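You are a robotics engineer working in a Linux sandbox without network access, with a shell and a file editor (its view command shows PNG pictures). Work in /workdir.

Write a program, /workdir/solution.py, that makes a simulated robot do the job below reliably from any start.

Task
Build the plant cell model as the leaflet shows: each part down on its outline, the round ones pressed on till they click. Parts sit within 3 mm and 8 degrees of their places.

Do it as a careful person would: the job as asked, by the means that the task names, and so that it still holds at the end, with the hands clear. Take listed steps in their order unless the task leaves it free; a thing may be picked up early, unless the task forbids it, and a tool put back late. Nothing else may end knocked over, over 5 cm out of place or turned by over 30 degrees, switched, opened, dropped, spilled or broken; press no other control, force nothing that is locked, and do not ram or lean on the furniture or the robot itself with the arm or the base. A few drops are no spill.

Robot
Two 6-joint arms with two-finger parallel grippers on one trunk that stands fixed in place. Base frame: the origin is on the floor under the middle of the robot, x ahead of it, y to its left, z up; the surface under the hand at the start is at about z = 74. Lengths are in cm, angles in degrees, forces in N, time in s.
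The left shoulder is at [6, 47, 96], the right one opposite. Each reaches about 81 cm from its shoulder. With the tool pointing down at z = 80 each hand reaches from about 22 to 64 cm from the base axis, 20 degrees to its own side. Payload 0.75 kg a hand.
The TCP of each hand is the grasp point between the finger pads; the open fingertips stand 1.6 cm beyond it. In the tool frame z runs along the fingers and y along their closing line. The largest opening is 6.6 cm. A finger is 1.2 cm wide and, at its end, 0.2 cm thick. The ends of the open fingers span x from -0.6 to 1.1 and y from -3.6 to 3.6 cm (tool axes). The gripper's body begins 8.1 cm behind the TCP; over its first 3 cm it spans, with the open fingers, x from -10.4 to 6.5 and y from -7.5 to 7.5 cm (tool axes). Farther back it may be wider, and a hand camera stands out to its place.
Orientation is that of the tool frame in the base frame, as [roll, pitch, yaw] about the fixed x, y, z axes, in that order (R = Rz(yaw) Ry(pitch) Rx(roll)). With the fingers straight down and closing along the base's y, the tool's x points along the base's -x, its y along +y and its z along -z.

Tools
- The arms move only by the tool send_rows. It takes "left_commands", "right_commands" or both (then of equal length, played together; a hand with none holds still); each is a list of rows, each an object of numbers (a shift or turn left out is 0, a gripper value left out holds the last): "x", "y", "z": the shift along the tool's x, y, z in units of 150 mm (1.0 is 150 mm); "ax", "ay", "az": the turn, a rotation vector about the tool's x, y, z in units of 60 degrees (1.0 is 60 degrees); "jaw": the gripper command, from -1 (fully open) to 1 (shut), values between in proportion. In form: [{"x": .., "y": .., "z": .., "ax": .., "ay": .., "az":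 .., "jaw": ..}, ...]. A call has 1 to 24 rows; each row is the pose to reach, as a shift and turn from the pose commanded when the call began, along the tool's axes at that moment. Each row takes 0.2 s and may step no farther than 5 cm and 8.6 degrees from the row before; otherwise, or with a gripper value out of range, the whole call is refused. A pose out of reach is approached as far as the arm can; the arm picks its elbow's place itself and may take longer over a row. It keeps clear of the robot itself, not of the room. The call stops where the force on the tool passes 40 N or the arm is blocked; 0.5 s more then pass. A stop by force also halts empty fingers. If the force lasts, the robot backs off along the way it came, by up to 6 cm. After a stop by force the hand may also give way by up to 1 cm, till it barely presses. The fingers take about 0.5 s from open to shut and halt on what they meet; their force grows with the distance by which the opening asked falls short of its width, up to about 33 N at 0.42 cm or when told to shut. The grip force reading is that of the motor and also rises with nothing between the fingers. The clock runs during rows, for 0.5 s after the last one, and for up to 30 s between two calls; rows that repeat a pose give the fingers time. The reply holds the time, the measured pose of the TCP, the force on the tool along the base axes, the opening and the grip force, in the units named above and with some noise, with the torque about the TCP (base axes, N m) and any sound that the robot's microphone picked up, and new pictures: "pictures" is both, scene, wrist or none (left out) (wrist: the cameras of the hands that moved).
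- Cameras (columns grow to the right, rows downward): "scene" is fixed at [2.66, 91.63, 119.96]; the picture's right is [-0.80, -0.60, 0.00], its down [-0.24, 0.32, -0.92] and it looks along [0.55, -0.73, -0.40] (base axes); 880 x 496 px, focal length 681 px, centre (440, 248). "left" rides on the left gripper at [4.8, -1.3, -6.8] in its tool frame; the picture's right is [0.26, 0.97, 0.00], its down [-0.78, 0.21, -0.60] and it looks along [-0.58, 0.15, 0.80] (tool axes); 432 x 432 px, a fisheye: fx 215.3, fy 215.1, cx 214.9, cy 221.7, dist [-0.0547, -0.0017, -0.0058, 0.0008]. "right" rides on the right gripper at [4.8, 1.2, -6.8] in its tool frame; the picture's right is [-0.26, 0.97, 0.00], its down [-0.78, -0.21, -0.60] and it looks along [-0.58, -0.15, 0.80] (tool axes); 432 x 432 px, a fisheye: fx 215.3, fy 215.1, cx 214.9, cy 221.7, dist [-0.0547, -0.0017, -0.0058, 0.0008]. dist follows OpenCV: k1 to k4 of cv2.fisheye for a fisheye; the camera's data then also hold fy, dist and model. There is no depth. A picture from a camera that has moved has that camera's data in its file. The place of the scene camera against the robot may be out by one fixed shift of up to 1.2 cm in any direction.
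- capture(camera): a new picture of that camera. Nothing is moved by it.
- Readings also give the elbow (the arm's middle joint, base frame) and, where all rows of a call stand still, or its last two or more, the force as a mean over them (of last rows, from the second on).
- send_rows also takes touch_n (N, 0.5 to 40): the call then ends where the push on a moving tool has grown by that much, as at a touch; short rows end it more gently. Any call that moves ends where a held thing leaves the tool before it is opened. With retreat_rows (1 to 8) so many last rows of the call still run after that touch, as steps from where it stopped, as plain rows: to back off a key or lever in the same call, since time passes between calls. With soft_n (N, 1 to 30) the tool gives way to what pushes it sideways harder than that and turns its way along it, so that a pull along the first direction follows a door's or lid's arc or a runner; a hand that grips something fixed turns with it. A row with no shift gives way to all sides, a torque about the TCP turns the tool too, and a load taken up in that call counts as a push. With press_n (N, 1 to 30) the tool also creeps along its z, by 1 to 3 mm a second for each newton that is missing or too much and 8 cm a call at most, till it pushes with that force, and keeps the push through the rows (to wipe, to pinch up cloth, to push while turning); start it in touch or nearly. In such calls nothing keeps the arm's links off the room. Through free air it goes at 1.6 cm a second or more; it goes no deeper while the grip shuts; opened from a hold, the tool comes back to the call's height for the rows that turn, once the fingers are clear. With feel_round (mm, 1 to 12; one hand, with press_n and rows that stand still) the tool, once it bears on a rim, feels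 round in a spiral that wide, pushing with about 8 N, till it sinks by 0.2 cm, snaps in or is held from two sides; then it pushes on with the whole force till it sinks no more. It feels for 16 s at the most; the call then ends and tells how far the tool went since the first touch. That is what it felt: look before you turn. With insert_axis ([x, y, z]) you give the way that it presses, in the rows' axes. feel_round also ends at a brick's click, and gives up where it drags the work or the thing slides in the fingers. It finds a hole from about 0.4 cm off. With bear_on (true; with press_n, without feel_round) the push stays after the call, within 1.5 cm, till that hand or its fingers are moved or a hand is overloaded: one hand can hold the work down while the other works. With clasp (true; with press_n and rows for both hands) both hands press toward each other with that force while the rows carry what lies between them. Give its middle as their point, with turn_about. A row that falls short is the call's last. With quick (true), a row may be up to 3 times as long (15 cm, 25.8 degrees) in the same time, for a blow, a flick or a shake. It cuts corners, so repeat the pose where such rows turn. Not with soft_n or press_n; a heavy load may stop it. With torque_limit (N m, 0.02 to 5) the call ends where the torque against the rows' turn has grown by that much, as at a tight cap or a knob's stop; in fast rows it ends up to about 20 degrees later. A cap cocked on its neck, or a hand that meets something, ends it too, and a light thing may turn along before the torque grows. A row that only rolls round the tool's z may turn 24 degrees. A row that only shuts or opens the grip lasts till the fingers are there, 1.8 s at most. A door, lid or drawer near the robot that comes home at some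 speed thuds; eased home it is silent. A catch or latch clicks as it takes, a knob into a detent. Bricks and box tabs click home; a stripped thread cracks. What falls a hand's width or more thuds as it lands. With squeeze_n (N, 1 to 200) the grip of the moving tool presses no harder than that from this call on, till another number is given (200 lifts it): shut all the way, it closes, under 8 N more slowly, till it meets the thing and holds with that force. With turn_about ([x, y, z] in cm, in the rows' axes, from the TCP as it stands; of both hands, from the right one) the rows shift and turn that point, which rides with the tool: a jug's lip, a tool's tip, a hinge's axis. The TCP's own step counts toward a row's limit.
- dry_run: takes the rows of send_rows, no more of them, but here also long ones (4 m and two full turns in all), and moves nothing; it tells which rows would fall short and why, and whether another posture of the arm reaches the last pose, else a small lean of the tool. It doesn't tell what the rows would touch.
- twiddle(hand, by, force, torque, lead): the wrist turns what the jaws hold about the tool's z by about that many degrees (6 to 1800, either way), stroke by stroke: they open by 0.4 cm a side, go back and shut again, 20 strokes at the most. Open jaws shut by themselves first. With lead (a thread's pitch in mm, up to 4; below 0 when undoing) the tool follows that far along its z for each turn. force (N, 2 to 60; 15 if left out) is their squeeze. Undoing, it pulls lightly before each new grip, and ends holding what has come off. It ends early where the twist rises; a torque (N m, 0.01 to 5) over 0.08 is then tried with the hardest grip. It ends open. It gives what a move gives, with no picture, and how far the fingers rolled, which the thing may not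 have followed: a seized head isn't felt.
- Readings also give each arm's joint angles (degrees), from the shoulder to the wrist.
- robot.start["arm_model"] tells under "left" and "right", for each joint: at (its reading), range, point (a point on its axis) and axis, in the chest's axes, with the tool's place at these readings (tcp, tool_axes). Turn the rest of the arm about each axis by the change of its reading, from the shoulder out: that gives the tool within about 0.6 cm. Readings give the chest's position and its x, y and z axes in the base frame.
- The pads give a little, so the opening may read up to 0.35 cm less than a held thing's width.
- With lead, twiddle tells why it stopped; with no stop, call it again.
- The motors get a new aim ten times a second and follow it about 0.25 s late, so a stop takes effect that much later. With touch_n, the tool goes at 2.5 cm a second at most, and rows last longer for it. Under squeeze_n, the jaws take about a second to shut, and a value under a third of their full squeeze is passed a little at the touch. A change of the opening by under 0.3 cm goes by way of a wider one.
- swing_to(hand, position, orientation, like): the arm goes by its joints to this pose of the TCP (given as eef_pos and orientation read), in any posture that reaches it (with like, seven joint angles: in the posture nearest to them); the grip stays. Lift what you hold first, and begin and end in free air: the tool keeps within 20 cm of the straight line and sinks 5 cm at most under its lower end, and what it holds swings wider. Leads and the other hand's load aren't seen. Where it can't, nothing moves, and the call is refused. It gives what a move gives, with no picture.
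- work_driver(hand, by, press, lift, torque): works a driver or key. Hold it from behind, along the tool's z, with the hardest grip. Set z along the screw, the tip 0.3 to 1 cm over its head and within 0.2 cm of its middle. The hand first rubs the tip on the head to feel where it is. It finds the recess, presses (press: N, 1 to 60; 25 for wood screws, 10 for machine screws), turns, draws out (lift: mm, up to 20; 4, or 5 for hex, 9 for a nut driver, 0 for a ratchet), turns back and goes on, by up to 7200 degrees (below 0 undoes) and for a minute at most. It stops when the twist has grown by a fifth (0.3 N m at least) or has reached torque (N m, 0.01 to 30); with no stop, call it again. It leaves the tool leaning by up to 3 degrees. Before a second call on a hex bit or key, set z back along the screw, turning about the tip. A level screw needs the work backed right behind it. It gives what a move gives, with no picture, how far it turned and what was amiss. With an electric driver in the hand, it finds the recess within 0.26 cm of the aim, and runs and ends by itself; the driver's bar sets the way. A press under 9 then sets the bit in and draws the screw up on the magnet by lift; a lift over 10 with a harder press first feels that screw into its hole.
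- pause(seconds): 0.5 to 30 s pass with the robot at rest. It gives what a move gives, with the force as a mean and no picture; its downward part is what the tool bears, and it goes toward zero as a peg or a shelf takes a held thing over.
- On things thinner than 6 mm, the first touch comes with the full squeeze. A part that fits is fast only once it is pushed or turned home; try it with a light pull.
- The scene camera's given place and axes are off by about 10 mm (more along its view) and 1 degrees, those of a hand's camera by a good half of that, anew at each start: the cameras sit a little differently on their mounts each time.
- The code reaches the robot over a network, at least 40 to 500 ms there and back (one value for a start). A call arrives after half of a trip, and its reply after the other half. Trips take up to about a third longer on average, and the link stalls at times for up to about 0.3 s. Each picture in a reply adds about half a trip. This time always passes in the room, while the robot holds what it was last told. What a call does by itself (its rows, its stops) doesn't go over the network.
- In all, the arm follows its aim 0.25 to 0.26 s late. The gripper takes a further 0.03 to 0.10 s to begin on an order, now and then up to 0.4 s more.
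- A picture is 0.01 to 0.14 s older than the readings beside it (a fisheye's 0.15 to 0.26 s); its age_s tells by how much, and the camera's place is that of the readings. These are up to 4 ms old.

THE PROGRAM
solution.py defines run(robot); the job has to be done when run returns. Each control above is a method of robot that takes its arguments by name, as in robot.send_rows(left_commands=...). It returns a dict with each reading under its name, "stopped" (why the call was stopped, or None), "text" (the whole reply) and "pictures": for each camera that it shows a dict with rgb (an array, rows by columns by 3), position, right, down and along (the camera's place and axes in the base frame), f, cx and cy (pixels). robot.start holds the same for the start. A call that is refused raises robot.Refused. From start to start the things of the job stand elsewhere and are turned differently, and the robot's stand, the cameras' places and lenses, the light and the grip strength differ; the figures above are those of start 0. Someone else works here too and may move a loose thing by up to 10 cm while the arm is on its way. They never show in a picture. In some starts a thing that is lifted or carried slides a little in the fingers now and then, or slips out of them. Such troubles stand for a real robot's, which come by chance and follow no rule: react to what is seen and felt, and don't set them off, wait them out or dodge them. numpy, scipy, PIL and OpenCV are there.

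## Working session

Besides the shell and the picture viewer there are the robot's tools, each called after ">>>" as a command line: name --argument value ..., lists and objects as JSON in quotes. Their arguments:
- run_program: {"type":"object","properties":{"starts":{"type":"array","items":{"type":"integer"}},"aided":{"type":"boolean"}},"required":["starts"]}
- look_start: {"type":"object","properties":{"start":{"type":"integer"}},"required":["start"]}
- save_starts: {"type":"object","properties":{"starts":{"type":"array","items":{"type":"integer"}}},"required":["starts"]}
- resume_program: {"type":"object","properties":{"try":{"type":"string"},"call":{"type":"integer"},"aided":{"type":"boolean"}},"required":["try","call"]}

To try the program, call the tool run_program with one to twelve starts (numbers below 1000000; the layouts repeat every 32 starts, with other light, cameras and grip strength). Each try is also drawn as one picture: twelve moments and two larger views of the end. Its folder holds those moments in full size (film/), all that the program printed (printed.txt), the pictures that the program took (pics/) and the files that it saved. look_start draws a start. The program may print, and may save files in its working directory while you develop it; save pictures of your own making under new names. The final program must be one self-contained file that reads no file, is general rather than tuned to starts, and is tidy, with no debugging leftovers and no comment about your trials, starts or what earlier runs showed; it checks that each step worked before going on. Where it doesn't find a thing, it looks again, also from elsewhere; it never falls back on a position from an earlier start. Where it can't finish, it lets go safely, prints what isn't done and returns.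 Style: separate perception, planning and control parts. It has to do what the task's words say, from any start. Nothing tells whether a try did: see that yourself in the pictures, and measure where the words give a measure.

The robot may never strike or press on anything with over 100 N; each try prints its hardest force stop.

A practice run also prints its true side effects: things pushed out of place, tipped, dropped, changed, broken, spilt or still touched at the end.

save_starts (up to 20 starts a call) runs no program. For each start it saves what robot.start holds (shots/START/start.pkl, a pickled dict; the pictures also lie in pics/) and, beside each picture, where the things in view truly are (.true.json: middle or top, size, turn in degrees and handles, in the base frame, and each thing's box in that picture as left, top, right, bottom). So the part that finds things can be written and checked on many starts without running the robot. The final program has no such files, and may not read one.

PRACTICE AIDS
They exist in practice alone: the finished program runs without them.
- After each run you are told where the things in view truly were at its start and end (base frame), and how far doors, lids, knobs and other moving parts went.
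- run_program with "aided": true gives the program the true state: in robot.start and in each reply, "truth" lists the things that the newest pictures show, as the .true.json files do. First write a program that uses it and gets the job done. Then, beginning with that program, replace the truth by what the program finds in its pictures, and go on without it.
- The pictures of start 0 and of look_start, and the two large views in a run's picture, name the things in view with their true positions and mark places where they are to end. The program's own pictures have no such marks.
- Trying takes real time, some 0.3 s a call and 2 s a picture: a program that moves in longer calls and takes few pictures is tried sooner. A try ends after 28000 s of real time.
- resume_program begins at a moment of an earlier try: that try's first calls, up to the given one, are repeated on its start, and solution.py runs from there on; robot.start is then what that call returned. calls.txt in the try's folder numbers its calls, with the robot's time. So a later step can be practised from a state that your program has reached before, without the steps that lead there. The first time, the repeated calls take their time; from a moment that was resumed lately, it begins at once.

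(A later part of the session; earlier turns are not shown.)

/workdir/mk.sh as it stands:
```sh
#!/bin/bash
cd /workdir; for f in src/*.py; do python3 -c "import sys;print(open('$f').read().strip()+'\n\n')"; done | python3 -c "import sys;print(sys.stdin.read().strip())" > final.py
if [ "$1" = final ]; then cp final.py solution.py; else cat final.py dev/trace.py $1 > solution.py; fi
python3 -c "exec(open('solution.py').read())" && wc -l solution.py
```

```bash
cd /workdir && cat src/85_handling.py src/90_main.py; cat dev/trace.py; cat l.sh
```

```text
# ======================================================================
# Control: handling the parts
# ======================================================================

class Slipped(Setback):
    """A part has left the hand."""


class Jammed(Setback):
    """A part won't go on its slot as it is held."""


@dataclass
class Load:
    """A part in a hand: its pose in the tool, the opening that holds it, and where it was taken."""
    arm: Arm
    kind: Kind
    held: np.ndarray
    width: float
    origin: np.ndarray

    @property
    def pose(self):
        return self.arm.tool @ self.held

    @property
    def foot(self):
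        return self.held[:3, 3]

    @property
    def points(self):
        return carry(self.held, SHAPES[self.kind].cloud[::4])

    @property
    def lost(self):
        return self.arm.gap < min(self.width, self.kind.width) - 0.7

    def tool_for(self, pose):
        return pose @ inverse(self.held)

    def miss(self, pose):
        """The twist from a pose to where the part is."""
        return twist_of(inverse(pose) @ self.pose)


class Handling:
    """Taking, carrying and setting down one part; each step checks itself and raises Setback if it fails."""

    ABOVE = 4.0

    def __init__(self, hands):
        self.hands, self.bench = hands, hands.bench

    def take(self, pick):
        arm, part, kind = pick.arm, pick.part, pick.part.kind
        planned = part.pose
        part.failed_grips.append((heading_of(planned @ pick.grip), pick.height))
        self.hands.go(arm, raised(planned @ pick.grip, self.ABOVE), pick.gap)
        if not self.bench.confirm(part, self.hands.look(arm)):
            raise Setback(f"the {kind.name} wasn't seen where it was")
        if apart(part.pose, planned) > 1.5 or abs(yaw_of(inverse(planned) @ part.pose)) > 12:
            part.failed_grips.pop()
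            raise Setback(f"the {kind.name} has moved")
        if apart(part.pose @ pick.grip, arm.tool) > 0.4:
            arm.move(raised(part.pose @ pick.grip, self.ABOVE - 1), free=True)
        try:
            self._surround(pick)
            return self._close_on(pick)
        except Setback:
            arm.grip(pick.gap)
            arm.move(raised(arm.tool, self.ABOVE))
            raise

    def _surround(self, pick):
        """Brings the open fingers down round the part, correcting by sight."""
        arm, part, kind = pick.arm, pick.part, pick.part.kind
        ground = self.bench.ground(part.middle)
        room = np.array((0.14, 0.25, 0.23) if kind.dome else (0.3, 0.25, 0.3))
        arrived = arm.move(part.pose @ pick.grip, step=1.0)
        for attempt, leniency in enumerate((1, 1.2, 1.4, 1.7)):
            if attempt:
                arrived = arm.settle(part.pose @ pick.grip, GRIP_POINT, 0.06, tries=2)
            pose, support = refit_standing(self.hands.look(arm), kind, part.pose, ground, 0.7, (-6, 0, 6))
            if support < 0.5:
                part.sureness = 0.4
            if support < 0.5 or not arrived:
                break
            part.move_to(drawn_to_height(pose, arm.camera, part.pose[2, 3] if attempt else standing_level(pose[2, 3], ground)))
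            miss = carry(arm.tool, GRIP_POINT) - carry(part.pose @ pick.grip, GRIP_POINT) + (0, 0, 0.06)
            if (abs(miss @ level_axes(heading_of(arm.tool))) < leniency * room).all():
                return
        raise Setback(f"the fingers didn't get round the {kind.name}")

    def _close_on(self, pick):
        """Shuts the fingers gently, and firmly only once the part is seen to sit well between them."""
        arm, part, kind = pick.arm, pick.part, pick.part.kind
        arm.grip(0, squeeze=8)
        planned, skew = inverse(pick.grip), wrap(heading_of(pick.grip), 90)
        width = kind.length if abs(planned[1, 0]) > 0.7 and not kind.round else kind.width
        before = inverse(arm.tool) @ part.pose
        guess = arm.tool @ shifted(before, (0, -before[1, 3], 0))
        pose, support = refit_standing(self.hands.look(arm), kind, guess, self.bench.ground(part.middle), 0.5,
                                       np.arange(min(skew, 0) - 8, max(skew, 0) + 9, 4))
        held = inverse(arm.tool) @ pose
        along, across, depth = abs(held - planned)[:3, 3]
        if support > 0.5:
            part.move_to(pose)
            if along < (0.35 if kind.round else 0.8) and across < 0.2 and depth < 0.45 and abs(arm.gap - width) < 0.3:
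                arm.grip(0)
                if -0.4 < arm.gap - width < 0.15:
                    self.bench.parts.remove(part)
                    return Load(arm, kind, held, arm.gap, pose)
        raise Setback(f"the grip on the {kind.name} didn't hold")

    def check(self, load):
        """Raises Slipped if the part is no longer between the fingers."""
        if "left the tool" in (load.arm.stopped or ""):
            load.arm.grip(0)
        if load.lost:
            self.bench.parts.append(Part(load.kind, levelled(load.pose, self.bench.ground(load.pose[:3, 3])), 0.5))
            load.arm.grip(load.width + 1.5)
            raise Slipped(f"the {load.kind.name} slipped out")

    def carry(self, load, pose):
        try:
            self.hands.go(load.arm, load.tool_for(pose), load=load.points)
        finally:
            self.check(load)

    def release(self, load):
        arm = load.arm
        arm.grip(min(arm.gap + 1.1, WIDEST_GAP))
        arm.move(raised(arm.tool, self.ABOVE))

    def set_down(self, load, pose):
        self.carry(load, raised(pose, 1.8))
        load.arm.move(load.tool_for(raised(pose, -0.2)), step=0.5)
        self.check(load)
        if load.miss(pose)[2] > 1.3:
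            raise Setback(f"there is something under the {load.kind.name}")
        self._let_go(load)

    def abandon(self, load):
        """Lowers the part onto whatever is under it, and leaves it there."""
        foot = load.pose[:3, 3]
        load.arm.move(raised(load.arm.tool, self.bench.ground(foot) - foot[2]), step=0.5)
        self._let_go(load)

    def _let_go(self, load):
        self.bench.parts.append(Part(load.kind, levelled(load.pose, self.bench.ground(load.pose[:3, 3]))))
        self.release(load)

    def pull_base(self, pull):
        arm, start = pull.arm, self.bench.base
        self.hands.go(arm, raised(start @ pull.grip, self.ABOVE), PullPlanner.GAP)
        base = self.hands.find_base(arm)
        if apart(base, start) > 1.5:
            raise Setback("the cell base isn't where it was")
        arm.move(raised(base @ pull.grip, 2), free=True)
        arm.move(base @ pull.grip, step=0.7)
        arm.grip(0)
        if arm.gap > RIM_WIDTH - 0.5:
            grip = inverse(self.bench.base) @ arm.tool
            arm.move(shifted(arm.tool, (-pull.distance, 0, 0)), step=1.0)
            self.bench.base = levelled(arm.tool @ inverse(grip), FLOOR_Z)
            arm.move(arm.tool)
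        arm.grip(PullPlanner.GAP)
        arm.move(raised(arm.tool, self.ABOVE + 3))
        if self.hands.find_base(arm)[0, 3] > start[0, 3] - pull.distance + 3:
            raise Setback("the cell base didn't come along")


class Fitting:
    """Puts a held part on its slot: over it by sight, down by feel, and home till it clicks if it is round."""

    HIGH = 3.2
    HOVER = 1.2
    TRIES = 6
    PLAIN_TRIES = 3

    def __init__(self, handling, load, slot, pose):
        self.handling, self.hands, self.bench = handling, handling.hands, handling.bench
        self.load, self.arm, self.slot = load, load.arm, slot
        self.goal, self.place = pose, inverse(self.bench.base) @ pose
        self.entry = 0.65 if slot.kind.round else 0.55

    def run(self):
        self.handling.carry(self.load, raised(self.goal, self.HIGH))
        self._sight()
        for attempt in range(self.TRIES):
            self._line_up()
            if self._snap_on(attempt) if self.slot.kind.round else self._lay_on(attempt):
                self.handling.release(self.load)
                return self._verify()
            self._back_off()
        raise Jammed(f"the {self.slot.kind.name} wouldn't go down")

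    def _sight(self):
        """Looks at the held part and at the base; either may have moved so far that a new plan is needed."""
        load, wanted = self.load, self.load.tool_for(self.goal)
        self.handling.check(load)
        view = self.hands.look(self.arm)
        load.held = refit_held(view, load.kind, load.held)[0]
        view.cover(carry(load.pose, SHAPES[load.kind].cloud))
        base = self.hands.see_base(view)
        if base is None:
            self.hands.find_base(self.arm, load)
            raise Setback("the cell base wasn't in sight")
        self.goal = base @ self.place
        change = twist_of(inverse(wanted) @ load.tool_for(self.goal))
        if np.linalg.norm(change[:3]) > 2 or np.linalg.norm(change[3:]) > 8:
            raise Setback("the cell base or the held part has moved")

    @property
    def _height(self):
        return self.load.miss(self.goal)[2]

    @property
    def _hover(self):
        """Where the part waits so as to sink squarely onto its peg or rib."""
        above = np.clip(self._height, self.HOVER - 0.15, self.HOVER + 0.1) - self.entry
        return shifted(raised(self.goal, self.entry), above * self.arm.sinking_way(self.load.foot))

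    def _line_up(self):
        load = self.load
        for _ in range(4):
            if not self.arm.settle(load.tool_for(self._hover), load.foot, 0.05, tries=4):
                self.handling.check(load)
                break
            self._sight()
            if apart(load.pose, self._hover) < 0.07 and abs(load.miss(self.goal)[5]) < 1:
                break
        if apart(load.pose, self._hover) > 0.3 or self.arm.stopped:
            raise Setback(f"the {load.kind.name} can't be brought over its place")

    def _enter(self):
        """Lowers the part, and presses it down if it passes over its peg or rib."""
        self.arm.last_sound = None
        self.arm.sink(self.load.foot, self._height - 0.2)
        if -0.2 < self._height - self.entry < 0 and not self._clicked:
            self.arm.sink(self.load.foot, 0.3)
        self.handling.check(self.load)
        if self._height > self.entry - 0.15 and not self._clicked:
            return False
        self.arm.nudge(self.load.tool_for(raised(self.goal, -0.4 if self.slot.kind.round else -0.25)), self.load.foot, free=False)
        self.handling.check(self.load)
        return True

    @property
    def _clicked(self):
        return (self.arm.last_sound or "").endswith("snap")

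    def _snap_on(self, attempt):
        if (self._enter() or attempt >= self.PLAIN_TRIES) and not self._clicked:
            self.arm.feel_in(12 + 2 * attempt)
        return self._clicked

    def _lay_on(self, attempt):
        if not self._enter():
            if attempt < self.PLAIN_TRIES:
                return False
            self.arm.feel_in(5)
        self._sight()
        miss = self.load.miss(self.goal)
        return np.linalg.norm(miss[:2]) < 0.25 and miss[2] < 0.35 and np.linalg.norm(miss[3:5]) < 7

    def _back_off(self):
        arm = self.arm
        if not arm.aim_known:
            arm.move(raised(arm.tool, self.HIGH))
            arm.swing(arm.tool)
        else:
            arm.move(raised(arm.tool, max(self.HOVER - self._height, 0.5)), step=0.5)
        self._sight()

    def _verify(self):
        """Books the part as placed if it has clicked and stayed so, or is seen on its outline."""
        slot = self.slot
        self.bench.placed.append(slot)
        if slot.kind.round and self._clicked:
            return
        view = self.hands.look(self.arm)
        base = self.hands.see_base(view)
        if slot.kind.round or seat_support(view, slot.kind, self.goal if base is None else base @ self.place) < 0.6:
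            self.bench.reopen(slot)
# ======================================================================
# The job
# ======================================================================

class Builder:
    """Goes through the leaflet's steps, trying each one anew after a setback."""

    TRIES = 8

    def __init__(self, robot):
        self.hands = Hands(robot)
        self.arms, self.bench = self.hands.arms, self.hands.bench
        self.survey, self.handling = Survey(self.hands), Handling(self.hands)
        self.weighed_base = None

    def _persist(self, step, *arguments):
        for _ in range(self.TRIES):
            try:
                return step(*arguments)
            except Setback as setback:
                last = setback
        raise last

    def _move_part(self, part, slot, pull=None):
        """Takes a part once, and puts it on its slot or at least nearer to that."""
        route = Route(self.arms, self.bench, slot, part, pull)
        pick = route.pick(part, self.hands.active)
        if pick.cost == np.inf:
            part.sureness = 0.3
            raise Setback(f"the {part.kind.name} is out of reach")
        load, jammed = self.handling.take(pick), False
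        for attempt in range(6):
            put = route.put(load.arm, load.held, onto_slot=attempt < 3 and not jammed)
            try:
                if put.cost == np.inf:
                    return self.handling.set_down(load, load.origin)
                if put.on_slot:
                    return Fitting(self.handling, load, slot, put.pose).run()
                return self.handling.set_down(load, put.pose)
            except Slipped:
                raise
            except Setback as setback:
                jammed |= isinstance(setback, Jammed)
                route = Route(self.arms, self.bench, slot, pull=pull)
        self.handling.abandon(load)

    def _bring_base_in_reach(self):
        """Draws the base nearer if that pays; weighed anew whenever the base turns out to have moved."""
        if self.weighed_base is not None and apart(self.weighed_base, self.bench.base) < 3:
            return
        for kind in KINDS:
            self.survey.look_for(kind, self.bench.wanted(kind))
        pull = PullPlanner(self.arms, self.bench).best()
        for part in pull.blockers:
            slots = [slot for slot in self.bench.open_slots if slot.kind == part.kind]
            self._move_part(part, min(slots, key=lambda slot: apart(self.bench.base @ slot.pose, part.pose)), pull)
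        if pull.distance:
            self.handling.pull_base(pull)
        self.weighed_base = self.bench.base

    def _fill(self, slot):
        for _ in range(4):
            self._persist(self._bring_base_in_reach)
            self.survey.look_for(slot.kind, 1)
            if not self.bench.loose(slot.kind):
                raise Setback(f"no {slot.kind.name} was found")
            self._move_part(choose_part(self.arms, self.bench, slot), slot)
            if slot in self.bench.placed:
                return
        raise Setback(f"the {slot.kind.name} didn't get to its place")

    def build(self):
        self.hands.wake()
        self._persist(self.survey.run)
        for _ in range(3):
            for slot in self.bench.open_slots:
                self._persist(self._fill, slot)
            self._persist(self.survey.inspect)
            if not self.bench.open_slots:
                return

    def withdraw(self):
        self._persist(self.hands.park)


def run(robot):
    builder = Builder(robot)
    for stage in (builder.build, builder.withdraw):
        try:
            stage()
        except Setback as setback:
            print(f"Stopped, because {setback}.")
    if builder.bench.open_slots:
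        print("Not in place:", ", ".join(slot.kind.name for slot in builder.bench.open_slots))
# ---- development only ----
import pickle, time, traceback
np.set_printoptions(precision=2,suppress=True,linewidth=220)
class Rec:
    def __init__(s,robot): s._r=robot; s.start=robot.start; s.Refused=robot.Refused; s.f=open('log.txt','w',buffering=1); s.truth=robot.start.get('truth'); s.t0=time.time(); s.clock=0; s.n=0; s.calls=[]; s.views=[]; s.last={}
    def __getattr__(s,n):
        f=getattr(s._r,n)
        def g(**k):
            r=f(**k); s.n+=1; s.clock=r.get('clock',s.clock)
            if n!='capture': s.last=r
            s.calls.append((n,k,{a:b for a,b in r.items() if a not in('pictures','truth') and (a!='text' or 'press_n' in k)}))
            if n=='capture': s.truth=r.get('truth')
            o=[v for a,v in r.items() if 'out of reach' in a]
            if r.get('stopped') or r.get('heard') or o: s.p('   !',n,(r.get('stopped') or '').split(': ',1)[-1][:50],r.get('heard') or '',*o)
            return r
        return g
    def p(s,*a): print(f'{s.n:4d} {s.clock:4.0f}',*a,file=s.f)
R=None; BLD=None
def _wrap(owner,name,before=None,after=None):
    f=owner[name] if isinstance(owner,dict) else getattr(owner,name)
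    def g(*a,**k):
        if before: before(*a,**k)
        try: r=f(*a,**k)
        except Setback as e:
            if not hasattr(e,'told'): e.told=1; R.p('SETBACK',name,e)
            raise
        if after: after(r,*a,**k)
        return r
    if isinstance(owner,dict): owner[name]=g
    else: setattr(owner,name,g)
def _pose(T): return f"({T[0,3]:.1f},{T[1,3]:.1f},{T[2,3]:.2f} y{yaw_of(T):.0f} l{lean_of(T):.0f})"
def _tool(T): return f"h{bearing(-T[:2,0]):.0f} t{tilt_of(T):.0f}"
def _true(kind,T):
    ts=[t for t in R.truth or [] if kind.name in t['name']]
    if not ts: return ''
    t=min(ts,key=lambda t:np.linalg.norm(np.array(t['centre'])-T[:3,3])); B=[b for b in R.truth if 'base' in b['name']]
    s=f"TRUE {t['centre'][:2]} z{t['foot_top_z'][0]} y{t['yaw']:.0f} l{t['tilt']}"
    if B:
        c=carry(inverse(level_frame(*B[0]['centre'][:2],76,B[0]['yaw'])),t['centre']); sl=min([x for x in SLOTS if x.kind==kind],key=lambda x:np.hypot(x.x-c[0],x.y-c[1]))
        if np.hypot(sl.x-c[0],sl.y-c[1])<3: s+=f" slot{c[:2]-(sl.x,sl.y)} {wrap(t['yaw']-B[0]['yaw']-sl.yaw,180):.0f}"
    return s
def _shot(r,arm):
    import inspect
    R.views.append(dict(n=R.n,h=arm.side,rgb=r.rgb,joints=r.joints,gap=r.gap,values=arm.model.values.copy(),given=arm.model.given_mount,base=BLD.bench.base.copy(),placed=[SLOTS.index(x) for x in BLD.bench.placed],truth=R.truth,by=[f.function for f in inspect.stack(0)[1:9] if f.function not in('g','look')][:3],notes=[]))
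def _note(*a): R.views[-1]['notes'].append(a)
_wrap(Arm,'shoot',after=_shot)
def _survey(r,s):
    R.p('base',_pose(s.bench.base),'sights',len(s.calibration.sights),'worst',np.sort(abs(s.calibration._misses(np.concatenate([m.values for m in s.calibration.models]))))[-3:])
    for k in KINDS: R.p('  ',k.name[:6],*[f"{_pose(p.pose)}{p.sureness:.2f}" for p in s.bench.parts if p.kind==k])
_wrap(Survey,'run',after=_survey)
_wrap(Survey,'look_for',before=lambda s,k,c:len(s.bench.sure(k))<c and R.p('LOOK FOR',k.name))
_wrap(Survey,'inspect',before=lambda s:R.p('INSPECT'),after=lambda r,s:R.p('INSPECTED',len(s.bench.placed)))
_wrap(PullPlanner,'best',after=lambda r,s:R.p('pull',round(r.distance,1),r.arm and r.arm.side,[p.kind.name for p in r.blockers]))
_wrap(Handling,'pull_base',after=lambda r,s,p:R.p('pulled',_pose(s.bench.base)))
_wrap(Handling,'take',before=lambda s,p:R.p('TAKE',p.part.kind.name,p.arm.side,_pose(p.part.pose),_tool(p.part.pose@p.grip),f"skew {wrap(bearing(-p.grip[:2,0]),180)*(not p.part.kind.round):.0f} gap {p.gap:.1f}/{p.height} cost {p.cost:.1f}"),after=lambda r,s,p:R.p('  held',r.held[:3,3],'gap',r.arm.gap))
def _rs(r,v,kind,guess,*a): _note('standing',kind.name,guess,r[0],r[1]); R.p('    stand',R.views[-1]['by'][0][:9],twist_of(inverse(guess)@r[0])[[0,1,2,5]],f'{r[1]:.2f}',_pose(r[0]),_true(kind,r[0]))
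_wrap(globals(),'refit_standing',after=_rs)
def _rh(r,v,kind,held): _note('held',kind.name,held,r[0],r[1]); R.p('    inhand',twist_of(inverse(held)@r[0]),f'{r[1]:.2f}')
_wrap(globals(),'refit_held',after=_rh)
def _loc(r,s,v,*a):
    if r is None: R.p('    NO BASE')
    else: _note('base',r.pose,r.hits,r.support); R.fit=r
_wrap(BaseTracker,'locate',after=_loc)
_wrap(Fitting,'_sight',after=lambda r,s:R.p('    sight',s.load.miss(s.goal),R.fit.hits,f'{R.fit.support:.2f}'))
_wrap(Fitting,'run',before=lambda s:R.p('FIT',SLOTS.index(s.slot),_tool(s.load.tool_for(s.goal))),after=lambda r,s:R.p('  OK' if s.slot in s.bench.placed else '  NOT OK',SLOTS.index(s.slot),_true(s.slot.kind,s.goal)))
FIT=None
_wrap(Fitting,'_enter',before=lambda s:globals().__setitem__('FIT',s),after=lambda r,s:r and R.p('    lower 0',s.load.miss(s.goal)[:3],R.last[s.arm.side+'_wrist_force']))
_wrap(Arm,'sink',before=lambda s,*a:R.p('    hover',FIT.load.miss(FIT._hover)[:3]),after=lambda r,s,*a:R.p('    lower 1',FIT.load.miss(FIT.goal)[:3],R.last[s.side+'_wrist_force']))
_wrap(Arm,'feel_in',after=lambda r,s,f:R.p('    feel',f,[v for k,v in R.last.items() if 'went since' in k]))
_wrap(Arm,'settle',after=lambda r,s,p,pt,*a,**k:R.p('    settle',carry(s.tool,pt)-carry(p,pt)))
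_wrap(Handling,'set_down',before=lambda s,l,p:R.p('SET',_pose(p),_tool(l.tool_for(p))))
_wrap(globals(),'seat_support',after=lambda r,*a:R.p('    seat',round(r,2)))
_wrap(Handling,'check')
for _n in('_fill','_move_part','_bring_base_in_reach'): _wrap(Builder,_n)
_wrap(Builder,'build',before=lambda s:globals().__setitem__('BLD',s))
_run=run
def run(robot):
    global R
    R=Rec(robot)
    try: _run(R)
    except BaseException: R.p(traceback.format_exc()); print('CRASH')
    finally:
        R.p('END placed',len(BLD.bench.placed),'real',round(time.time()-R.t0),'cpu',round(time.process_time()),'pics',len(R.views))
        st={k:v for k,v in robot.start.items()}
        pickle.dump(dict(start=st,views=R.views,calls=R.calls),open('rec.pkl','wb'))
#!/bin/bash
cd /workdir; python3 dev/l1.py "$@" | grep -vE '^ *[0-9]+ [a-z]+ [LR] t[0-9]+ (SET *|FIT[0-9]+ t[0-9]+ (v[-.0-9]+ |snap |s[01][.0-9]+ ){1,5}OK *)$' | sed -E 's/(s[01]\.[0-9]+ ){6,}/.. /' | cut -c1-${W:-260}
```

```bash
cd /workdir && ./mk.sh
```

```text
2429 solution.py
```

>>> run_program --starts '[47,43,32,33,36,37,39,41,45,46]' --aided true

```text
start 47: the program ran to its end; ended at 1118 s after 621 calls; force stops 0; side effects: none; picture: runs/017_start47/film.png
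truly, at the start (base frame, cm): cell base middle [52.8, 4.0, 75.3], turned -92.0 degrees; blue vacuole middle [31.1, -29.1, 75.3], turned -121.0 degrees; green chloroplast middle [43.1, -18.0, 75.5], turned -165.0 degrees; green chloroplast middle [31.0, 12.8, 74.9], turned -7.0 degrees; green chloroplast middle [31.1, -16.6, 74.9], turned 73.0 degrees; orange mitochondrion middle [36.4, 19.8, 74.9], turned -100.0 degrees; orange mitochondrion middle [65.5, -31.0, 74.9], turned -83.0 degrees; orange mitochondrion middle [48.4, 31.6, 75.5], turned 74.0 degrees; pink golgi body middle [59.1, -39.9, 74.9], turned 89.0 degrees; teal reticulum middle [28.6, 36.4, 74.9], turned 9.0 degrees; yellow reticulum middle [25.4, 25.2, 74.9], turned 161.0 degrees; purple nucleus middle [74.2, 34.9, 75.4], turned -66.0 degrees; red vesicle middle [52.8, 37.6, 75.5], turned -14.0 degrees; white starch grain middle [37.1, -13.0, 75.0], turned 172.0 degrees; black nucleolus middle [37.2, 5.5, 74.8], turned -176.0 degrees; parts board middle [52.0, 32.5, 74.5], turned -90.0 degrees
truly, at the end (base frame, cm): cell base middle [44.1, 1.6, 75.3], turned -92.0 degrees; blue vacuole middle [44.1, -1.7, 77.3], turned 88.0 degrees; green chloroplast middle [50.5, -6.4, 76.9], turned -107.0 degrees; green chloroplast middle [51.7, 5.5, 76.9], turned 96.0 degrees; green chloroplast middle [43.8, -9.7, 76.9], turned -1.0 degrees; orange mitochondrion middle [51.6, 11.3, 76.9], turned -62.0 degrees; orange mitochondrion middle [37.1, -5.4, 76.9], turned 77.0 degrees; orange mitochondrion middle [50.5, -0.4, 76.9], turned 108.0 degrees; pink golgi body middle [37.5, 1.0, 76.9], turned -81.0 degrees; teal reticulum middle [40.8, 10.4, 76.9], turned -100.0 degrees; yellow reticulum middle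 [36.6, 8.4, 76.9], turned 88.0 degrees; purple nucleus middle [46.2, 10.1, 77.5], turned -173.0 degrees; red vesicle middle [40.0, 5.1, 76.9], turned 44.0 degrees; red vesicle middle [38.3, -9.3, 76.9], turned 95.0 degrees; white starch grain middle [47.8, 5.1, 77.0], turned -51.0 degrees; black nucleolus middle [46.2, 10.1, 79.1], turned 147.0 degrees

start 43: the program ran to its end; ended at 762 s after 418 calls; force stops 0; side effects: none; picture: runs/017_start43/film.png
truly, at the start (base frame, cm): cell base middle [39.7, -1.0, 75.3], turned -90.0 degrees; blue vacuole middle [57.0, -36.5, 75.9], turned -5.0 degrees; green chloroplast middle [55.2, -23.6, 75.5], turned -143.0 degrees; green chloroplast middle [52.1, 19.0, 75.5], turned -157.0 degrees; green chloroplast middle [49.3, -19.6, 74.9], turned -10.0 degrees; orange mitochondrion middle [42.1, 21.1, 75.5], turned -165.0 degrees; orange mitochondrion middle [48.0, -47.8, 74.9], turned 165.0 degrees; orange mitochondrion middle [49.2, 32.1, 75.5], turned 80.0 degrees; pink golgi body middle [24.6, -33.4, 74.9], turned 175.0 degrees; teal reticulum middle [43.4, 33.2, 75.5], turned -70.0 degrees; yellow reticulum middle [42.0, 46.5, 74.9], turned 117.0 degrees; purple nucleus middle [60.6, 34.9, 76.0], turned 92.0 degrees; red vesicle middle [73.9, 28.6, 74.9], turned 62.0 degrees; red vesicle middle [49.2, -26.3, 75.5], turned -90.0 degrees; white starch grain middle [66.8, -31.7, 75.0], turned 108.0 degrees; black nucleolus middle [46.9, 20.6, 75.4], turned -43.0 degrees
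truly, at the end (base frame, cm): cell base middle [39.7, -1.0, 75.3], turned -90.0 degrees; blue vacuole middle [39.7, -4.2, 77.3], turned 90.0 degrees; green chloroplast middle [39.6, -12.3, 76.9], turned 179.0 degrees; green chloroplast middle [47.2, 3.2, 76.9], turned 98.0 degrees; green chloroplast middle [46.3, -8.8, 76.9], turned 75.0 degrees; orange mitochondrion middle [46.9, 8.9, 76.9], turned 120.0 degrees; orange mitochondrion middle [32.9, -8.2, 76.9], turned -102.0 degrees; orange mitochondrion middle [46.0, -2.9, 76.9], turned 110.0 degrees; pink golgi body middle [33.1, -1.8, 76.9], turned 100.0 degrees; teal reticulum middle [36.1, 7.7, 76.9], turned -98.0 degrees; yellow reticulum middle [32.0, 5.6, 76.9], turned 90.0 degrees; purple nucleus middle [41.5, 7.6, 77.5], turned -87.0 degrees; red vesicle middle [35.5, 2.4, 76.9], turned 2.0 degrees; red vesicle middle [34.1, -12.0, 76.9], turned 75.0 degrees; white starch grain middle [43.3, 2.6, 77.0], turned 143.0 degrees; black nucleolus middle [41.5, 7.6, 79.1], turned 167.0 degrees

start 32: the program ran to its end; ended at 1075 s after 521 calls; force stops 0; side effects: none; picture: runs/017_start32/film.png
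truly, at the start (base frame, cm): cell base middle [56.8, 11.7, 75.3], turned -95.0 degrees; blue vacuole middle [51.5, -14.9, 75.9], turned 162.0 degrees; green chloroplast middle [37.8, -1.6, 74.9], turned -10.0 degrees; green chloroplast middle [37.9, 47.6, 74.9], turned 82.0 degrees; green chloroplast middle [32.6, -20.0, 74.9], turned -150.0 degrees; orange mitochondrion middle [34.9, 35.1, 74.9], turned -164.0 degrees; orange mitochondrion middle [44.7, -31.6, 74.9], turned 8.0 degrees; orange mitochondrion middle [76.1, 50.4, 74.9], turned -48.0 degrees; pink golgi body middle [41.7, -8.5, 74.9], turned 176.0 degrees; teal reticulum middle [56.0, 35.6, 75.5], turned -133.0 degrees; yellow reticulum middle [50.7, 49.9, 75.5], turned -93.0 degrees; purple nucleus middle [66.6, 35.6, 76.0], turned 31.0 degrees; red vesicle middle [58.5, 44.8, 75.5], turned -76.0 degrees; red vesicle middle [63.9, -9.3, 75.5], turned 47.0 degrees; white starch grain middle [39.7, -27.2, 75.0], turned -90.0 degrees; black nucleolus middle [76.8, 43.2, 74.8], turned -83.0 degrees
truly, at the end (base frame, cm): cell base middle [35.9, 12.2, 75.3], turned -95.0 degrees; blue vacuole middle [35.9, 9.0, 77.3], turned -94.0 degrees; green chloroplast middle [41.9, 3.9, 76.9], turned -110.0 degrees; green chloroplast middle [43.7, 15.8, 76.9], turned -86.0 degrees; green chloroplast middle [35.0, 0.9, 76.9], turned -5.0 degrees; orange mitochondrion middle [43.8, 21.6, 76.9], turned 116.0 degrees; orange mitochondrion middle [28.6, 5.6, 76.9], turned 73.0 degrees; orange mitochondrion middle [42.1, 9.9, 76.9], turned 106.0 degrees; pink golgi body middle [29.3, 11.9, 76.9], turned -85.0 degrees; teal reticulum middle [33.0, 21.2, 76.9], turned 78.0 degrees; yellow reticulum middle [28.7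, 19.4, 76.9], turned -94.0 degrees; purple nucleus middle [38.3, 20.6, 77.5], turned -95.0 degrees; red vesicle middle [29.5, 1.7, 76.9], turned 116.0 degrees; red vesicle middle [32.0, 15.9, 76.9], turned 88.0 degrees; white starch grain middle [39.7, 15.5, 77.0], turned -83.0 degrees; black nucleolus middle [38.3, 20.6, 79.1], turned -16.0 degrees

start 33: the program ran to its end; ended at 923 s after 467 calls; force stops 0; side effects: none; picture: runs/017_start33/film.png
truly, at the start (base frame, cm): cell base middle [51.0, 3.0, 75.3], turned -90.0 degrees; blue vacuole middle [60.9, -30.6, 75.9], turned 81.0 degrees; green chloroplast middle [34.5, -29.2, 74.9], turned -179.0 degrees; green chloroplast middle [56.6, 23.6, 75.5], turned 9.0 degrees; green chloroplast middle [36.0, -18.5, 74.9], turned 33.0 degrees; orange mitochondrion middle [31.2, -4.8, 74.9], turned 148.0 degrees; orange mitochondrion middle [41.1, -40.5, 74.9], turned 1.0 degrees; orange mitochondrion middle [49.9, 44.5, 74.9], turned 155.0 degrees; pink golgi body middle [47.6, -21.2, 75.5], turned 19.0 degrees; teal reticulum middle [27.2, 31.5, 74.9], turned -89.0 degrees; yellow reticulum middle [66.6, 47.8, 74.9], turned 64.0 degrees; purple nucleus middle [72.4, 32.4, 75.4], turned 89.0 degrees; red vesicle middle [36.9, 18.0, 74.9], turned -103.0 degrees; red vesicle middle [54.1, -33.0, 75.5], turned -137.0 degrees; white starch grain middle [64.3, -14.1, 75.0], turned -156.0 degrees; black nucleolus middle [56.9, 34.4, 75.4], turned 162.0 degrees
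truly, at the end (base frame, cm): cell base middle [36.9, 3.4, 75.3], turned -89.0 degrees; blue vacuole middle [37.0, 0.2, 77.3], turned 91.0 degrees; green chloroplast middle [37.1, -7.9, 76.9], turned -179.0 degrees; green chloroplast middle [44.4, 7.6, 76.9], turned -82.0 degrees; green chloroplast middle [43.6, -4.4, 76.9], turned 75.0 degrees; orange mitochondrion middle [30.2, -3.8, 76.9], turned 79.0 degrees; orange mitochondrion middle [43.3, 1.6, 76.9], turned 111.0 degrees; orange mitochondrion middle [44.1, 13.4, 76.9], turned -60.0 degrees; pink golgi body middle [30.4, 2.6, 76.9], turned 101.0 degrees; teal reticulum middle [33.2, 12.1, 76.9], turned -97.0 degrees; yellow reticulum middle [29.1, 9.9, 76.9], turned 91.0 degrees; purple nucleus middle [38.6, 12.0, 77.5], turned 150.0 degrees; red vesicle middle [32.7, 6.7, 76.9], turned -102.0 degrees; red vesicle middle [31.5, -7.7, 76.9], turned -167.0 degrees; white starch grain middle [40.5, 7.0, 77.0], turned -126.0 degrees; black nucleolus middle [38.6, 12.0, 79.1], turned 70.0 degrees

start 36: the program ran to its end; ended at 866 s after 455 calls; force stops 0; side effects: none; picture: runs/017_start36/film.png
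truly, at the start (base frame, cm): cell base middle [51.0, -7.0, 75.3], turned -90.0 degrees; blue vacuole middle [61.0, -39.8, 75.9], turned -88.0 degrees; green chloroplast middle [31.4, -37.8, 74.9], turned -11.0 degrees; green chloroplast middle [51.9, 25.9, 75.5], turned 119.0 degrees; green chloroplast middle [35.0, -18.5, 74.9], turned -126.0 degrees; orange mitochondrion middle [33.6, 18.8, 74.9], turned -99.0 degrees; orange mitochondrion middle [29.5, -30.5, 74.9], turned -99.0 degrees; orange mitochondrion middle [44.6, 14.6, 75.5], turned 132.0 degrees; pink golgi body middle [40.7, -50.7, 74.9], turned 15.0 degrees; teal reticulum middle [43.3, 27.1, 75.5], turned -88.0 degrees; yellow reticulum middle [29.9, 11.5, 74.9], turned 53.0 degrees; purple nucleus middle [60.4, 24.7, 76.0], turned 126.0 degrees; red vesicle middle [48.2, 31.6, 75.5], turned -170.0 degrees; red vesicle middle [65.5, -22.0, 74.9], turned 92.0 degrees; white starch grain middle [52.4, -27.6, 75.6], turned -48.0 degrees; black nucleolus middle [47.1, 24.2, 75.4], turned 152.0 degrees
truly, at the end (base frame, cm): cell base middle [37.0, -7.6, 75.3], turned -91.0 degrees; blue vacuole middle [37.0, -10.8, 77.3], turned 90.0 degrees; green chloroplast middle [36.8, -18.9, 76.9], turned -1.0 degrees; green chloroplast middle [44.5, -3.5, 76.9], turned 97.0 degrees; green chloroplast middle [43.5, -15.5, 76.9], turned -106.0 degrees; orange mitochondrion middle [43.4, -9.5, 76.9], turned -71.0 degrees; orange mitochondrion middle [30.1, -14.7, 76.9], turned -103.0 degrees; orange mitochondrion middle [44.3, 2.2, 76.9], turned 119.0 degrees; pink golgi body middle [30.4, -8.3, 76.9], turned 99.0 degrees; teal reticulum middle [33.5, 1.2, 76.9], turned -99.0 degrees; yellow reticulum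 middle [29.4, -0.9, 76.9], turned -91.0 degrees; purple nucleus middle [38.9, 0.9, 77.5], turned 110.0 degrees; red vesicle middle [32.8, -4.2, 76.9], turned 100.0 degrees; red vesicle middle [31.3, -18.6, 76.9], turned -133.0 degrees; white starch grain middle [40.6, -4.1, 77.0], turned 115.0 degrees; black nucleolus middle [38.9, 0.9, 79.1], turned 1.0 degrees

start 37: the program ran to its end; ended at 1010 s after 430 calls; force stops 0; side effects: none; picture: runs/017_start37/film.png
truly, at the start (base frame, cm): cell base middle [45.2, 7.1, 75.3], turned -175.0 degrees; blue vacuole middle [53.0, -32.7, 75.9], turned 159.0 degrees; green chloroplast middle [34.0, -17.4, 74.9], turned -5.0 degrees; green chloroplast middle [42.6, 25.0, 75.5], turned 102.0 degrees; green chloroplast middle [60.4, -23.8, 75.5], turned 109.0 degrees; orange mitochondrion middle [34.7, 32.4, 74.9], turned 130.0 degrees; orange mitochondrion middle [34.7, -33.6, 74.9], turned -133.0 degrees; orange mitochondrion middle [68.7, 35.1, 74.9], turned -52.0 degrees; pink golgi body middle [35.1, -40.7, 74.9], turned 155.0 degrees; teal reticulum middle [37.2, 49.4, 74.9], turned 134.0 degrees; yellow reticulum middle [46.8, 25.9, 75.5], turned -102.0 degrees; purple nucleus middle [45.9, 39.7, 76.0], turned -101.0 degrees; red vesicle middle [64.0, 19.5, 74.9], turned 124.0 degrees; red vesicle middle [63.6, -12.0, 74.9], turned 8.0 degrees; white starch grain middle [63.4, -41.4, 75.0], turned -136.0 degrees; black nucleolus middle [47.4, 33.5, 75.4], turned -123.0 degrees
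truly, at the end (base frame, cm): cell base middle [40.1, 6.6, 75.3], turned -176.0 degrees; blue vacuole middle [36.8, 6.4, 77.3], turned 4.0 degrees; green chloroplast middle [32.7, -0.5, 76.9], turned 169.0 degrees; green chloroplast middle [28.8, 5.8, 76.9], turned 94.0 degrees; green chloroplast middle [44.8, -0.6, 76.9], turned 11.0 degrees; orange mitochondrion middle [32.4, 12.8, 76.9], turned 172.0 degrees; orange mitochondrion middle [50.5, 0.1, 76.9], turned 34.0 degrees; orange mitochondrion middle [38.7, 0.1, 76.9], turned 25.0 degrees; pink golgi body middle [38.8, 13.1, 76.9], turned 14.0 degrees; teal reticulum middle [48.6, 10.7, 76.9], turned 176.0 degrees; yellow reticulum middle [46.1, 14.7, 76.9], turned -176.0 degrees; purple nucleus middle [48.8, 5.4, 77.5], turned -128.0 degrees; red vesicle middle [43.2, 11.0, 76.9], turned 97.0 degrees; red vesicle middle [28.7, 11.3, 76.9], turned 57.0 degrees; white starch grain middle [43.9, 3.2, 77.0], turned -56.0 degrees; black nucleolus middle [48.8, 5.4, 79.1], turned -148.0 degrees

start 39: the program ran to its end; ended at 868 s after 437 calls; force stops 0; side effects: none; picture: runs/017_start39/film.png
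truly, at the start (base frame, cm): cell base middle [51.4, 1.8, 75.3], turned -90.0 degrees; blue vacuole middle [60.3, -29.7, 75.9], turned 82.0 degrees; green chloroplast middle [32.3, 4.0, 74.9], turned 114.0 degrees; green chloroplast middle [59.1, 34.4, 75.5], turned 156.0 degrees; green chloroplast middle [31.0, -34.6, 74.9], turned -61.0 degrees; orange mitochondrion middle [49.2, 40.8, 75.5], turned -27.0 degrees; orange mitochondrion middle [40.9, -39.5, 74.9], turned 62.0 degrees; orange mitochondrion middle [25.0, 25.4, 74.9], turned 31.0 degrees; pink golgi body middle [31.5, -10.6, 74.9], turned 90.0 degrees; teal reticulum middle [42.8, 51.2, 74.9], turned -98.0 degrees; yellow reticulum middle [38.6, 43.5, 74.9], turned 86.0 degrees; purple nucleus middle [59.5, 28.5, 76.0], turned -90.0 degrees; red vesicle middle [37.3, 10.0, 74.9], turned -65.0 degrees; red vesicle middle [55.5, -16.7, 75.5], turned 97.0 degrees; white starch grain middle [68.6, -38.6, 75.0], turned -50.0 degrees; black nucleolus middle [45.5, 26.3, 75.4], turned -42.0 degrees
truly, at the end (base frame, cm): cell base middle [37.8, 2.3, 75.3], turned -90.0 degrees; blue vacuole middle [38.0, -0.9, 77.3], turned 91.0 degrees; green chloroplast middle [37.9, -9.0, 76.9], turned 1.0 degrees; green chloroplast middle [45.3, 6.5, 76.9], turned 99.0 degrees; green chloroplast middle [44.5, -5.4, 76.9], turned -104.0 degrees; orange mitochondrion middle [45.0, 12.4, 76.9], turned -59.0 degrees; orange mitochondrion middle [31.1, -4.9, 76.9], turned 79.0 degrees; orange mitochondrion middle [44.3, 0.6, 76.9], turned 111.0 degrees; pink golgi body middle [31.3, 1.5, 76.9], turned 101.0 degrees; teal reticulum middle [34.2, 11.1, 76.9], turned 82.0 degrees; yellow reticulum middle [30.1, 8.8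, 76.9], turned -90.0 degrees; purple nucleus middle [39.6, 10.9, 77.5], turned 106.0 degrees; red vesicle middle [33.6, 5.7, 76.9], turned -80.0 degrees; red vesicle middle [32.4, -8.7, 76.9], turned -42.0 degrees; white starch grain middle [41.4, 5.9, 77.0], turned -33.0 degrees; black nucleolus middle [39.6, 10.9, 79.1], turned 13.0 degrees

start 41: the program ran to its end; ended at 933 s after 523 calls; force stops 0; side effects: none; picture: runs/017_start41/film.png
truly, at the start (base frame, cm): cell base middle [48.4, 4.3, 75.3], turned -157.0 degrees; blue vacuole middle [59.0, -29.7, 75.9], turned -8.0 degrees; green chloroplast middle [42.4, -18.2, 75.5], turned -6.0 degrees; green chloroplast middle [48.5, 24.1, 75.5], turned -14.0 degrees; green chloroplast middle [49.7, -42.7, 74.9], turned 148.0 degrees; orange mitochondrion middle [46.9, 37.8, 75.5], turned -103.0 degrees; orange mitochondrion middle [33.9, -42.2, 74.9], turned -52.0 degrees; orange mitochondrion middle [36.5, 24.4, 74.9], turned 106.0 degrees; pink golgi body middle [47.7, -30.1, 75.5], turned 112.0 degrees; teal reticulum middle [60.4, 39.6, 75.5], turned -71.0 degrees; yellow reticulum middle [30.8, 25.0, 74.9], turned -58.0 degrees; purple nucleus middle [72.0, 33.0, 75.4], turned 17.0 degrees; red vesicle middle [73.7, 27.2, 74.9], turned -161.0 degrees; red vesicle middle [32.3, -24.8, 74.9], turned -66.0 degrees; white starch grain middle [32.7, -15.6, 75.0], turned 157.0 degrees; black nucleolus middle [53.6, 39.9, 75.4], turned 129.0 degrees
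truly, at the end (base frame, cm): cell base middle [40.8, 4.5, 75.3], turned -157.0 degrees; blue vacuole middle [37.8, 3.2, 77.3], turned 23.0 degrees; green chloroplast middle [47.5, -0.8, 76.9], turned 31.0 degrees; green chloroplast middle [30.3, 0.0, 76.9], turned -67.0 degrees; green chloroplast middle [36.2, -4.6, 76.9], turned -172.0 degrees; orange mitochondrion middle [31.5, 7.9, 76.9], turned -169.0 degrees; orange mitochondrion middle [41.6, -2.1, 76.9], turned -137.0 degrees; orange mitochondrion middle [52.8, 1.7, 76.9], turned 53.0 degrees; pink golgi body middle [37.5, 10.3, 76.9], turned -147.0 degrees; teal reticulum middle [47.5, 11.2, 76.9], turned -165.0 degrees; yellow reticulum middle [43.9, 14.1, 76.9], turned 23.0 degrees; purple nucleus middle [49.4, 6.1, 77.5], turned -6.0 degrees; red vesicle middle [42.3, 9.7, 76.9], turned -3.0 degrees; red vesicle middle [28.5, 5.3, 76.9], turned -27.0 degrees; white starch grain middle [45.5, 2.5, 77.0], turned -107.0 degrees; black nucleolus middle [49.4, 6.1, 79.1], turned 90.0 degrees

start 45: the program ran to its end; ended at 3826 s after 1682 calls; force stops 0; side effects: none; picture: runs/017_start45/film.png
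truly, at the start (base frame, cm): cell base middle [49.4, 0.9, 75.3], turned -89.0 degrees; blue vacuole middle [60.1, -21.5, 75.9], turned -102.0 degrees; green chloroplast middle [29.7, -31.1, 74.9], turned -68.0 degrees; green chloroplast middle [37.7, 45.0, 74.9], turned 63.0 degrees; green chloroplast middle [49.6, -44.6, 74.9], turned -16.0 degrees; orange mitochondrion middle [27.8, 30.7, 74.9], turned 142.0 degrees; orange mitochondrion middle [39.2, -41.2, 74.9], turned 130.0 degrees; orange mitochondrion middle [58.3, 35.4, 75.5], turned 110.0 degrees; pink golgi body middle [59.3, -33.1, 75.5], turned 75.0 degrees; teal reticulum middle [58.5, 27.6, 75.5], turned 87.0 degrees; yellow reticulum middle [43.2, 45.2, 74.9], turned -21.0 degrees; purple nucleus middle [52.4, 32.9, 76.0], turned -177.0 degrees; red vesicle middle [66.3, 34.0, 74.9], turned 166.0 degrees; red vesicle middle [54.8, -31.3, 75.5], turned 80.0 degrees; white starch grain middle [49.9, -22.1, 75.6], turned -113.0 degrees; black nucleolus middle [29.6, 11.4, 74.8], turned 140.0 degrees
truly, at the end (base frame, cm): cell base middle [55.1, 4.1, 75.3], turned -88.0 degrees; blue vacuole middle [60.1, -21.5, 75.9], turned -102.0 degrees; green chloroplast middle [60.1, 33.0, 75.5], turned 179.0 degrees; green chloroplast middle [57.4, 5.8, 76.9], turned -1.0 degrees; green chloroplast middle [61.2, 8.2, 76.9], turned 100.0 degrees; orange mitochondrion middle [62.0, 14.4, 76.9], turned -58.0 degrees; orange mitochondrion middle [48.6, -3.2, 76.9], turned 79.0 degrees; orange mitochondrion middle [61.6, 2.5, 76.9], turned 112.0 degrees; pink golgi body middle [48.6, 3.1, 76.9], turned 102.0 degrees; teal reticulum middle [51.3, 12.8, 76.9], turned 84.0 degrees; yellow reticulum middle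 [47.2, 10.5, 76.9], turned -88.0 degrees; purple nucleus middle [52.3, 32.9, 76.0], turned -177.0 degrees; red vesicle middle [50.8, 7.4, 76.9], turned 139.0 degrees; red vesicle middle [50.0, -7.0, 76.9], turned 110.0 degrees; white starch grain middle [58.6, 7.9, 77.0], turned 25.0 degrees; black nucleolus middle [29.6, 11.4, 74.8], turned 140.0 degrees
Stopped, because the grip on the chloroplast didn't hold.
Not in place: chloroplast, chloroplast, chloroplast, nucleus, nucleolus, vacuole

start 46: the program ran to its end; ended at 1232 s after 593 calls; force stops 0; side effects: none; picture: runs/017_start46/film.png
truly, at the start (base frame, cm): cell base middle [52.8, 7.4, 75.3], turned -89.0 degrees; blue vacuole middle [43.6, -18.3, 75.9], turned 90.0 degrees; green chloroplast middle [35.1, -13.6, 74.9], turned -120.0 degrees; green chloroplast middle [74.0, 34.7, 74.9], turned 64.0 degrees; green chloroplast middle [39.1, -34.3, 74.9], turned 130.0 degrees; orange mitochondrion middle [32.7, 31.6, 74.9], turned -10.0 degrees; orange mitochondrion middle [60.0, -40.3, 74.9], turned 102.0 degrees; orange mitochondrion middle [48.9, 43.2, 75.5], turned 103.0 degrees; pink golgi body middle [50.4, -19.8, 75.5], turned -89.0 degrees; teal reticulum middle [52.8, 31.6, 75.5], turned -103.0 degrees; yellow reticulum middle [23.5, 32.1, 74.9], turned -22.0 degrees; purple nucleus middle [35.0, 14.5, 75.4], turned 128.0 degrees; red vesicle middle [60.9, 34.6, 75.5], turned 157.0 degrees; red vesicle middle [29.1, -18.2, 74.9], turned -116.0 degrees; white starch grain middle [48.6, -35.9, 75.0], turned -38.0 degrees; black nucleolus middle [61.5, 25.5, 74.8], turned -140.0 degrees
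truly, at the end (base frame, cm): cell base middle [37.2, 7.5, 75.3], turned -89.0 degrees; blue vacuole middle [37.3, 4.3, 77.3], turned 91.0 degrees; green chloroplast middle [43.9, -0.2, 76.9], turned -104.0 degrees; green chloroplast middle [44.6, 11.8, 76.9], turned -81.0 degrees; green chloroplast middle [37.4, -3.8, 76.9], turned 1.0 degrees; orange mitochondrion middle [44.2, 17.6, 76.9], turned -59.0 degrees; orange mitochondrion middle [30.5, 0.2, 76.9], turned -100.0 degrees; orange mitochondrion middle [43.6, 5.8, 76.9], turned 111.0 degrees; pink golgi body middle [30.6, 6.6, 76.9], turned -78.0 degrees; teal reticulum middle [33.4, 16.2, 76.9], turned 83.0 degrees; yellow reticulum middle [29.4, 13.9, 76.9], turned -89.0 degrees; purple nucleus middle [38.8, 16.1, 77.5], turned -26.0 degrees; red vesicle middle [32.9, 10.8, 76.9], turned -112.0 degrees; red vesicle middle [31.9, -3.6, 76.9], turned 48.0 degrees; white starch grain middle [40.7, 11.1, 77.0], turned 90.0 degrees; black nucleolus middle [38.8, 16.1, 79.1], turned 85.0 degrees
```

```bash
cd /workdir; ./l.sh $(ls runs | grep ^017 | grep -v 45) | cut -c1-220
```

```text
== 017_start32 pull 21.5 left 
  49 chloro R t0 SET pulled 
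 112 vesicl R t35 FIT1 t35 v.55 v.54 v.49 v.47 v.04 snap F OK 
 343 chloro R t20 FIT10 t20 v.47 v.54 v.49 v.45 v.47 v.48 v.51 v.50 F s0.96 OK 
 466 vacuol R t20 FIT14 t20 v.71 v.55 v.30 v.14 s0.93 OK INSPECT .. INSPECTED 15 
 521 1074 END placed 15 real 1932 cpu 159 pics 159

== 017_start33 pull 15.2 left 
  55 mitoch R t0 SET pulled 
 330 chloro L t0 SB(333):the chloroplast wasn't seen where it was 
 437 vacuol R t10 FIT14 t10 v.15 v.01 s0.99 OK INSPECT .. INSPECTED 15 
 467  923 END placed 15 real 1811 cpu 143 pics 144

== 017_start36 pull 14.7 right 
  57 chloro R t0 SET pulled 
 231 mitoch L t10 FIT6 t10 v.33 v.12 [inhand 251 .09,-.00,-.07,.10,-5.49,-.40] s0.87 OK 
 294 chloro L t25 FIT9 t25 v.53 v.52 v.40 v.11 v-.04 s0.88 OK 
 422 vacuol R t0 FIT14 t0 v.10 v.00 s0.85 OK INSPECT .. INSPECTED 15 
 455  866 END placed 15 real 1707 cpu 142 pics 139

== 017_start37 pull 6.7 right pulled 
 384 vacuol R t20 FIT14 t20 v.11 v-.00 s1.0 OK INSPECT .. INSPECTED 15 
 430 1010 END placed 15 real 1787 cpu 136 pics 137

== 017_start39 pull 14.8 left 
  68 chloro R t10 SET pulled 
 402 vacuol R t20 FIT14 t20 v.18 v.01 s0.95 OK INSPECT .. INSPECTED 15 
 437  868 END placed 15 real 1683 cpu 141 pics 136

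== 017_start41 pull 8.6 left pulled 
 120 vesicl R t10 SB(123):the vesicle wasn't seen where it was 
 227 mitoch R t30 FIT6 t30 v.57 v.50 v.50 v.49 v.39 v-.04 s0.94 OK 
 336 chloro R t20 FIT9 t20 v.48 v.47 v.47 v.18 v-.12 s0.94 OK 
 490 vacuol R t15 FIT14 t15 v.23 v-.03 s0.89 OK INSPECT .. INSPECTED 15 
 523  933 END placed 15 real 1820 cpu 151 pics 156

== 017_start43 pull 0.0 None 
 338 nucleu L t10 SB(350):the grip on the nucleus didn't hold 
 382 vacuol R t0 FIT14 t0 v.07 v.01 s0.91 OK INSPECT .. INSPECTED 15 
 418  762 END placed 15 real 1575 cpu 136 pics 135

== 017_start46 pull 16.4 left 
  43 nucleu L t0 SB(46):the nucleus wasn't seen where it was pull 16.4 left 
  46 nucleu L t0 SET pulled 
 259 mitoch L t0 FIT7 t0 v.49 v.47 v.41 v.10 v-.07 s0.91 OK 
 391 chloro R t10 FIT10 t10 v.55 v.56 v.65 v.13 v.01 s0.9 OK 
 441 chloro R t0 FIT11 t0 v.59 v.57 v.64 v.41 v.39 v.06 s0.86 OK 
 537 vacuol R t15 SB(549):the grip on the vacuole didn't hold 
 549 vacuol R t15 FIT14 t15 v.53 v.51 v.44 v.33 v-.05 s0.93 OK INSPECT .. INSPECTED 15 
 593 1231 END placed 15 real 2219 cpu 160 pics 171

== 017_start47 pull 16.0 left 
  78 nucleo L t0 SET SB(92):the cell base isn't where it was pull 9.3 left 
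  92 starch R t0 SET pulled 
 433 chloro R t15 FIT10 t15 v.57 v.89 v.50 v.58 v.54 v.55 F [inhand 502 .07,-.02,.26,.00,1.66,.33] s0.9 OK 
 588 vacuol R t10 FIT14 t10 v.46 v.25 v.01 s0.98 OK INSPECT .. INSPECTED 15 
 621 1118 END placed 15 real 2107 cpu 168 pics 181
```

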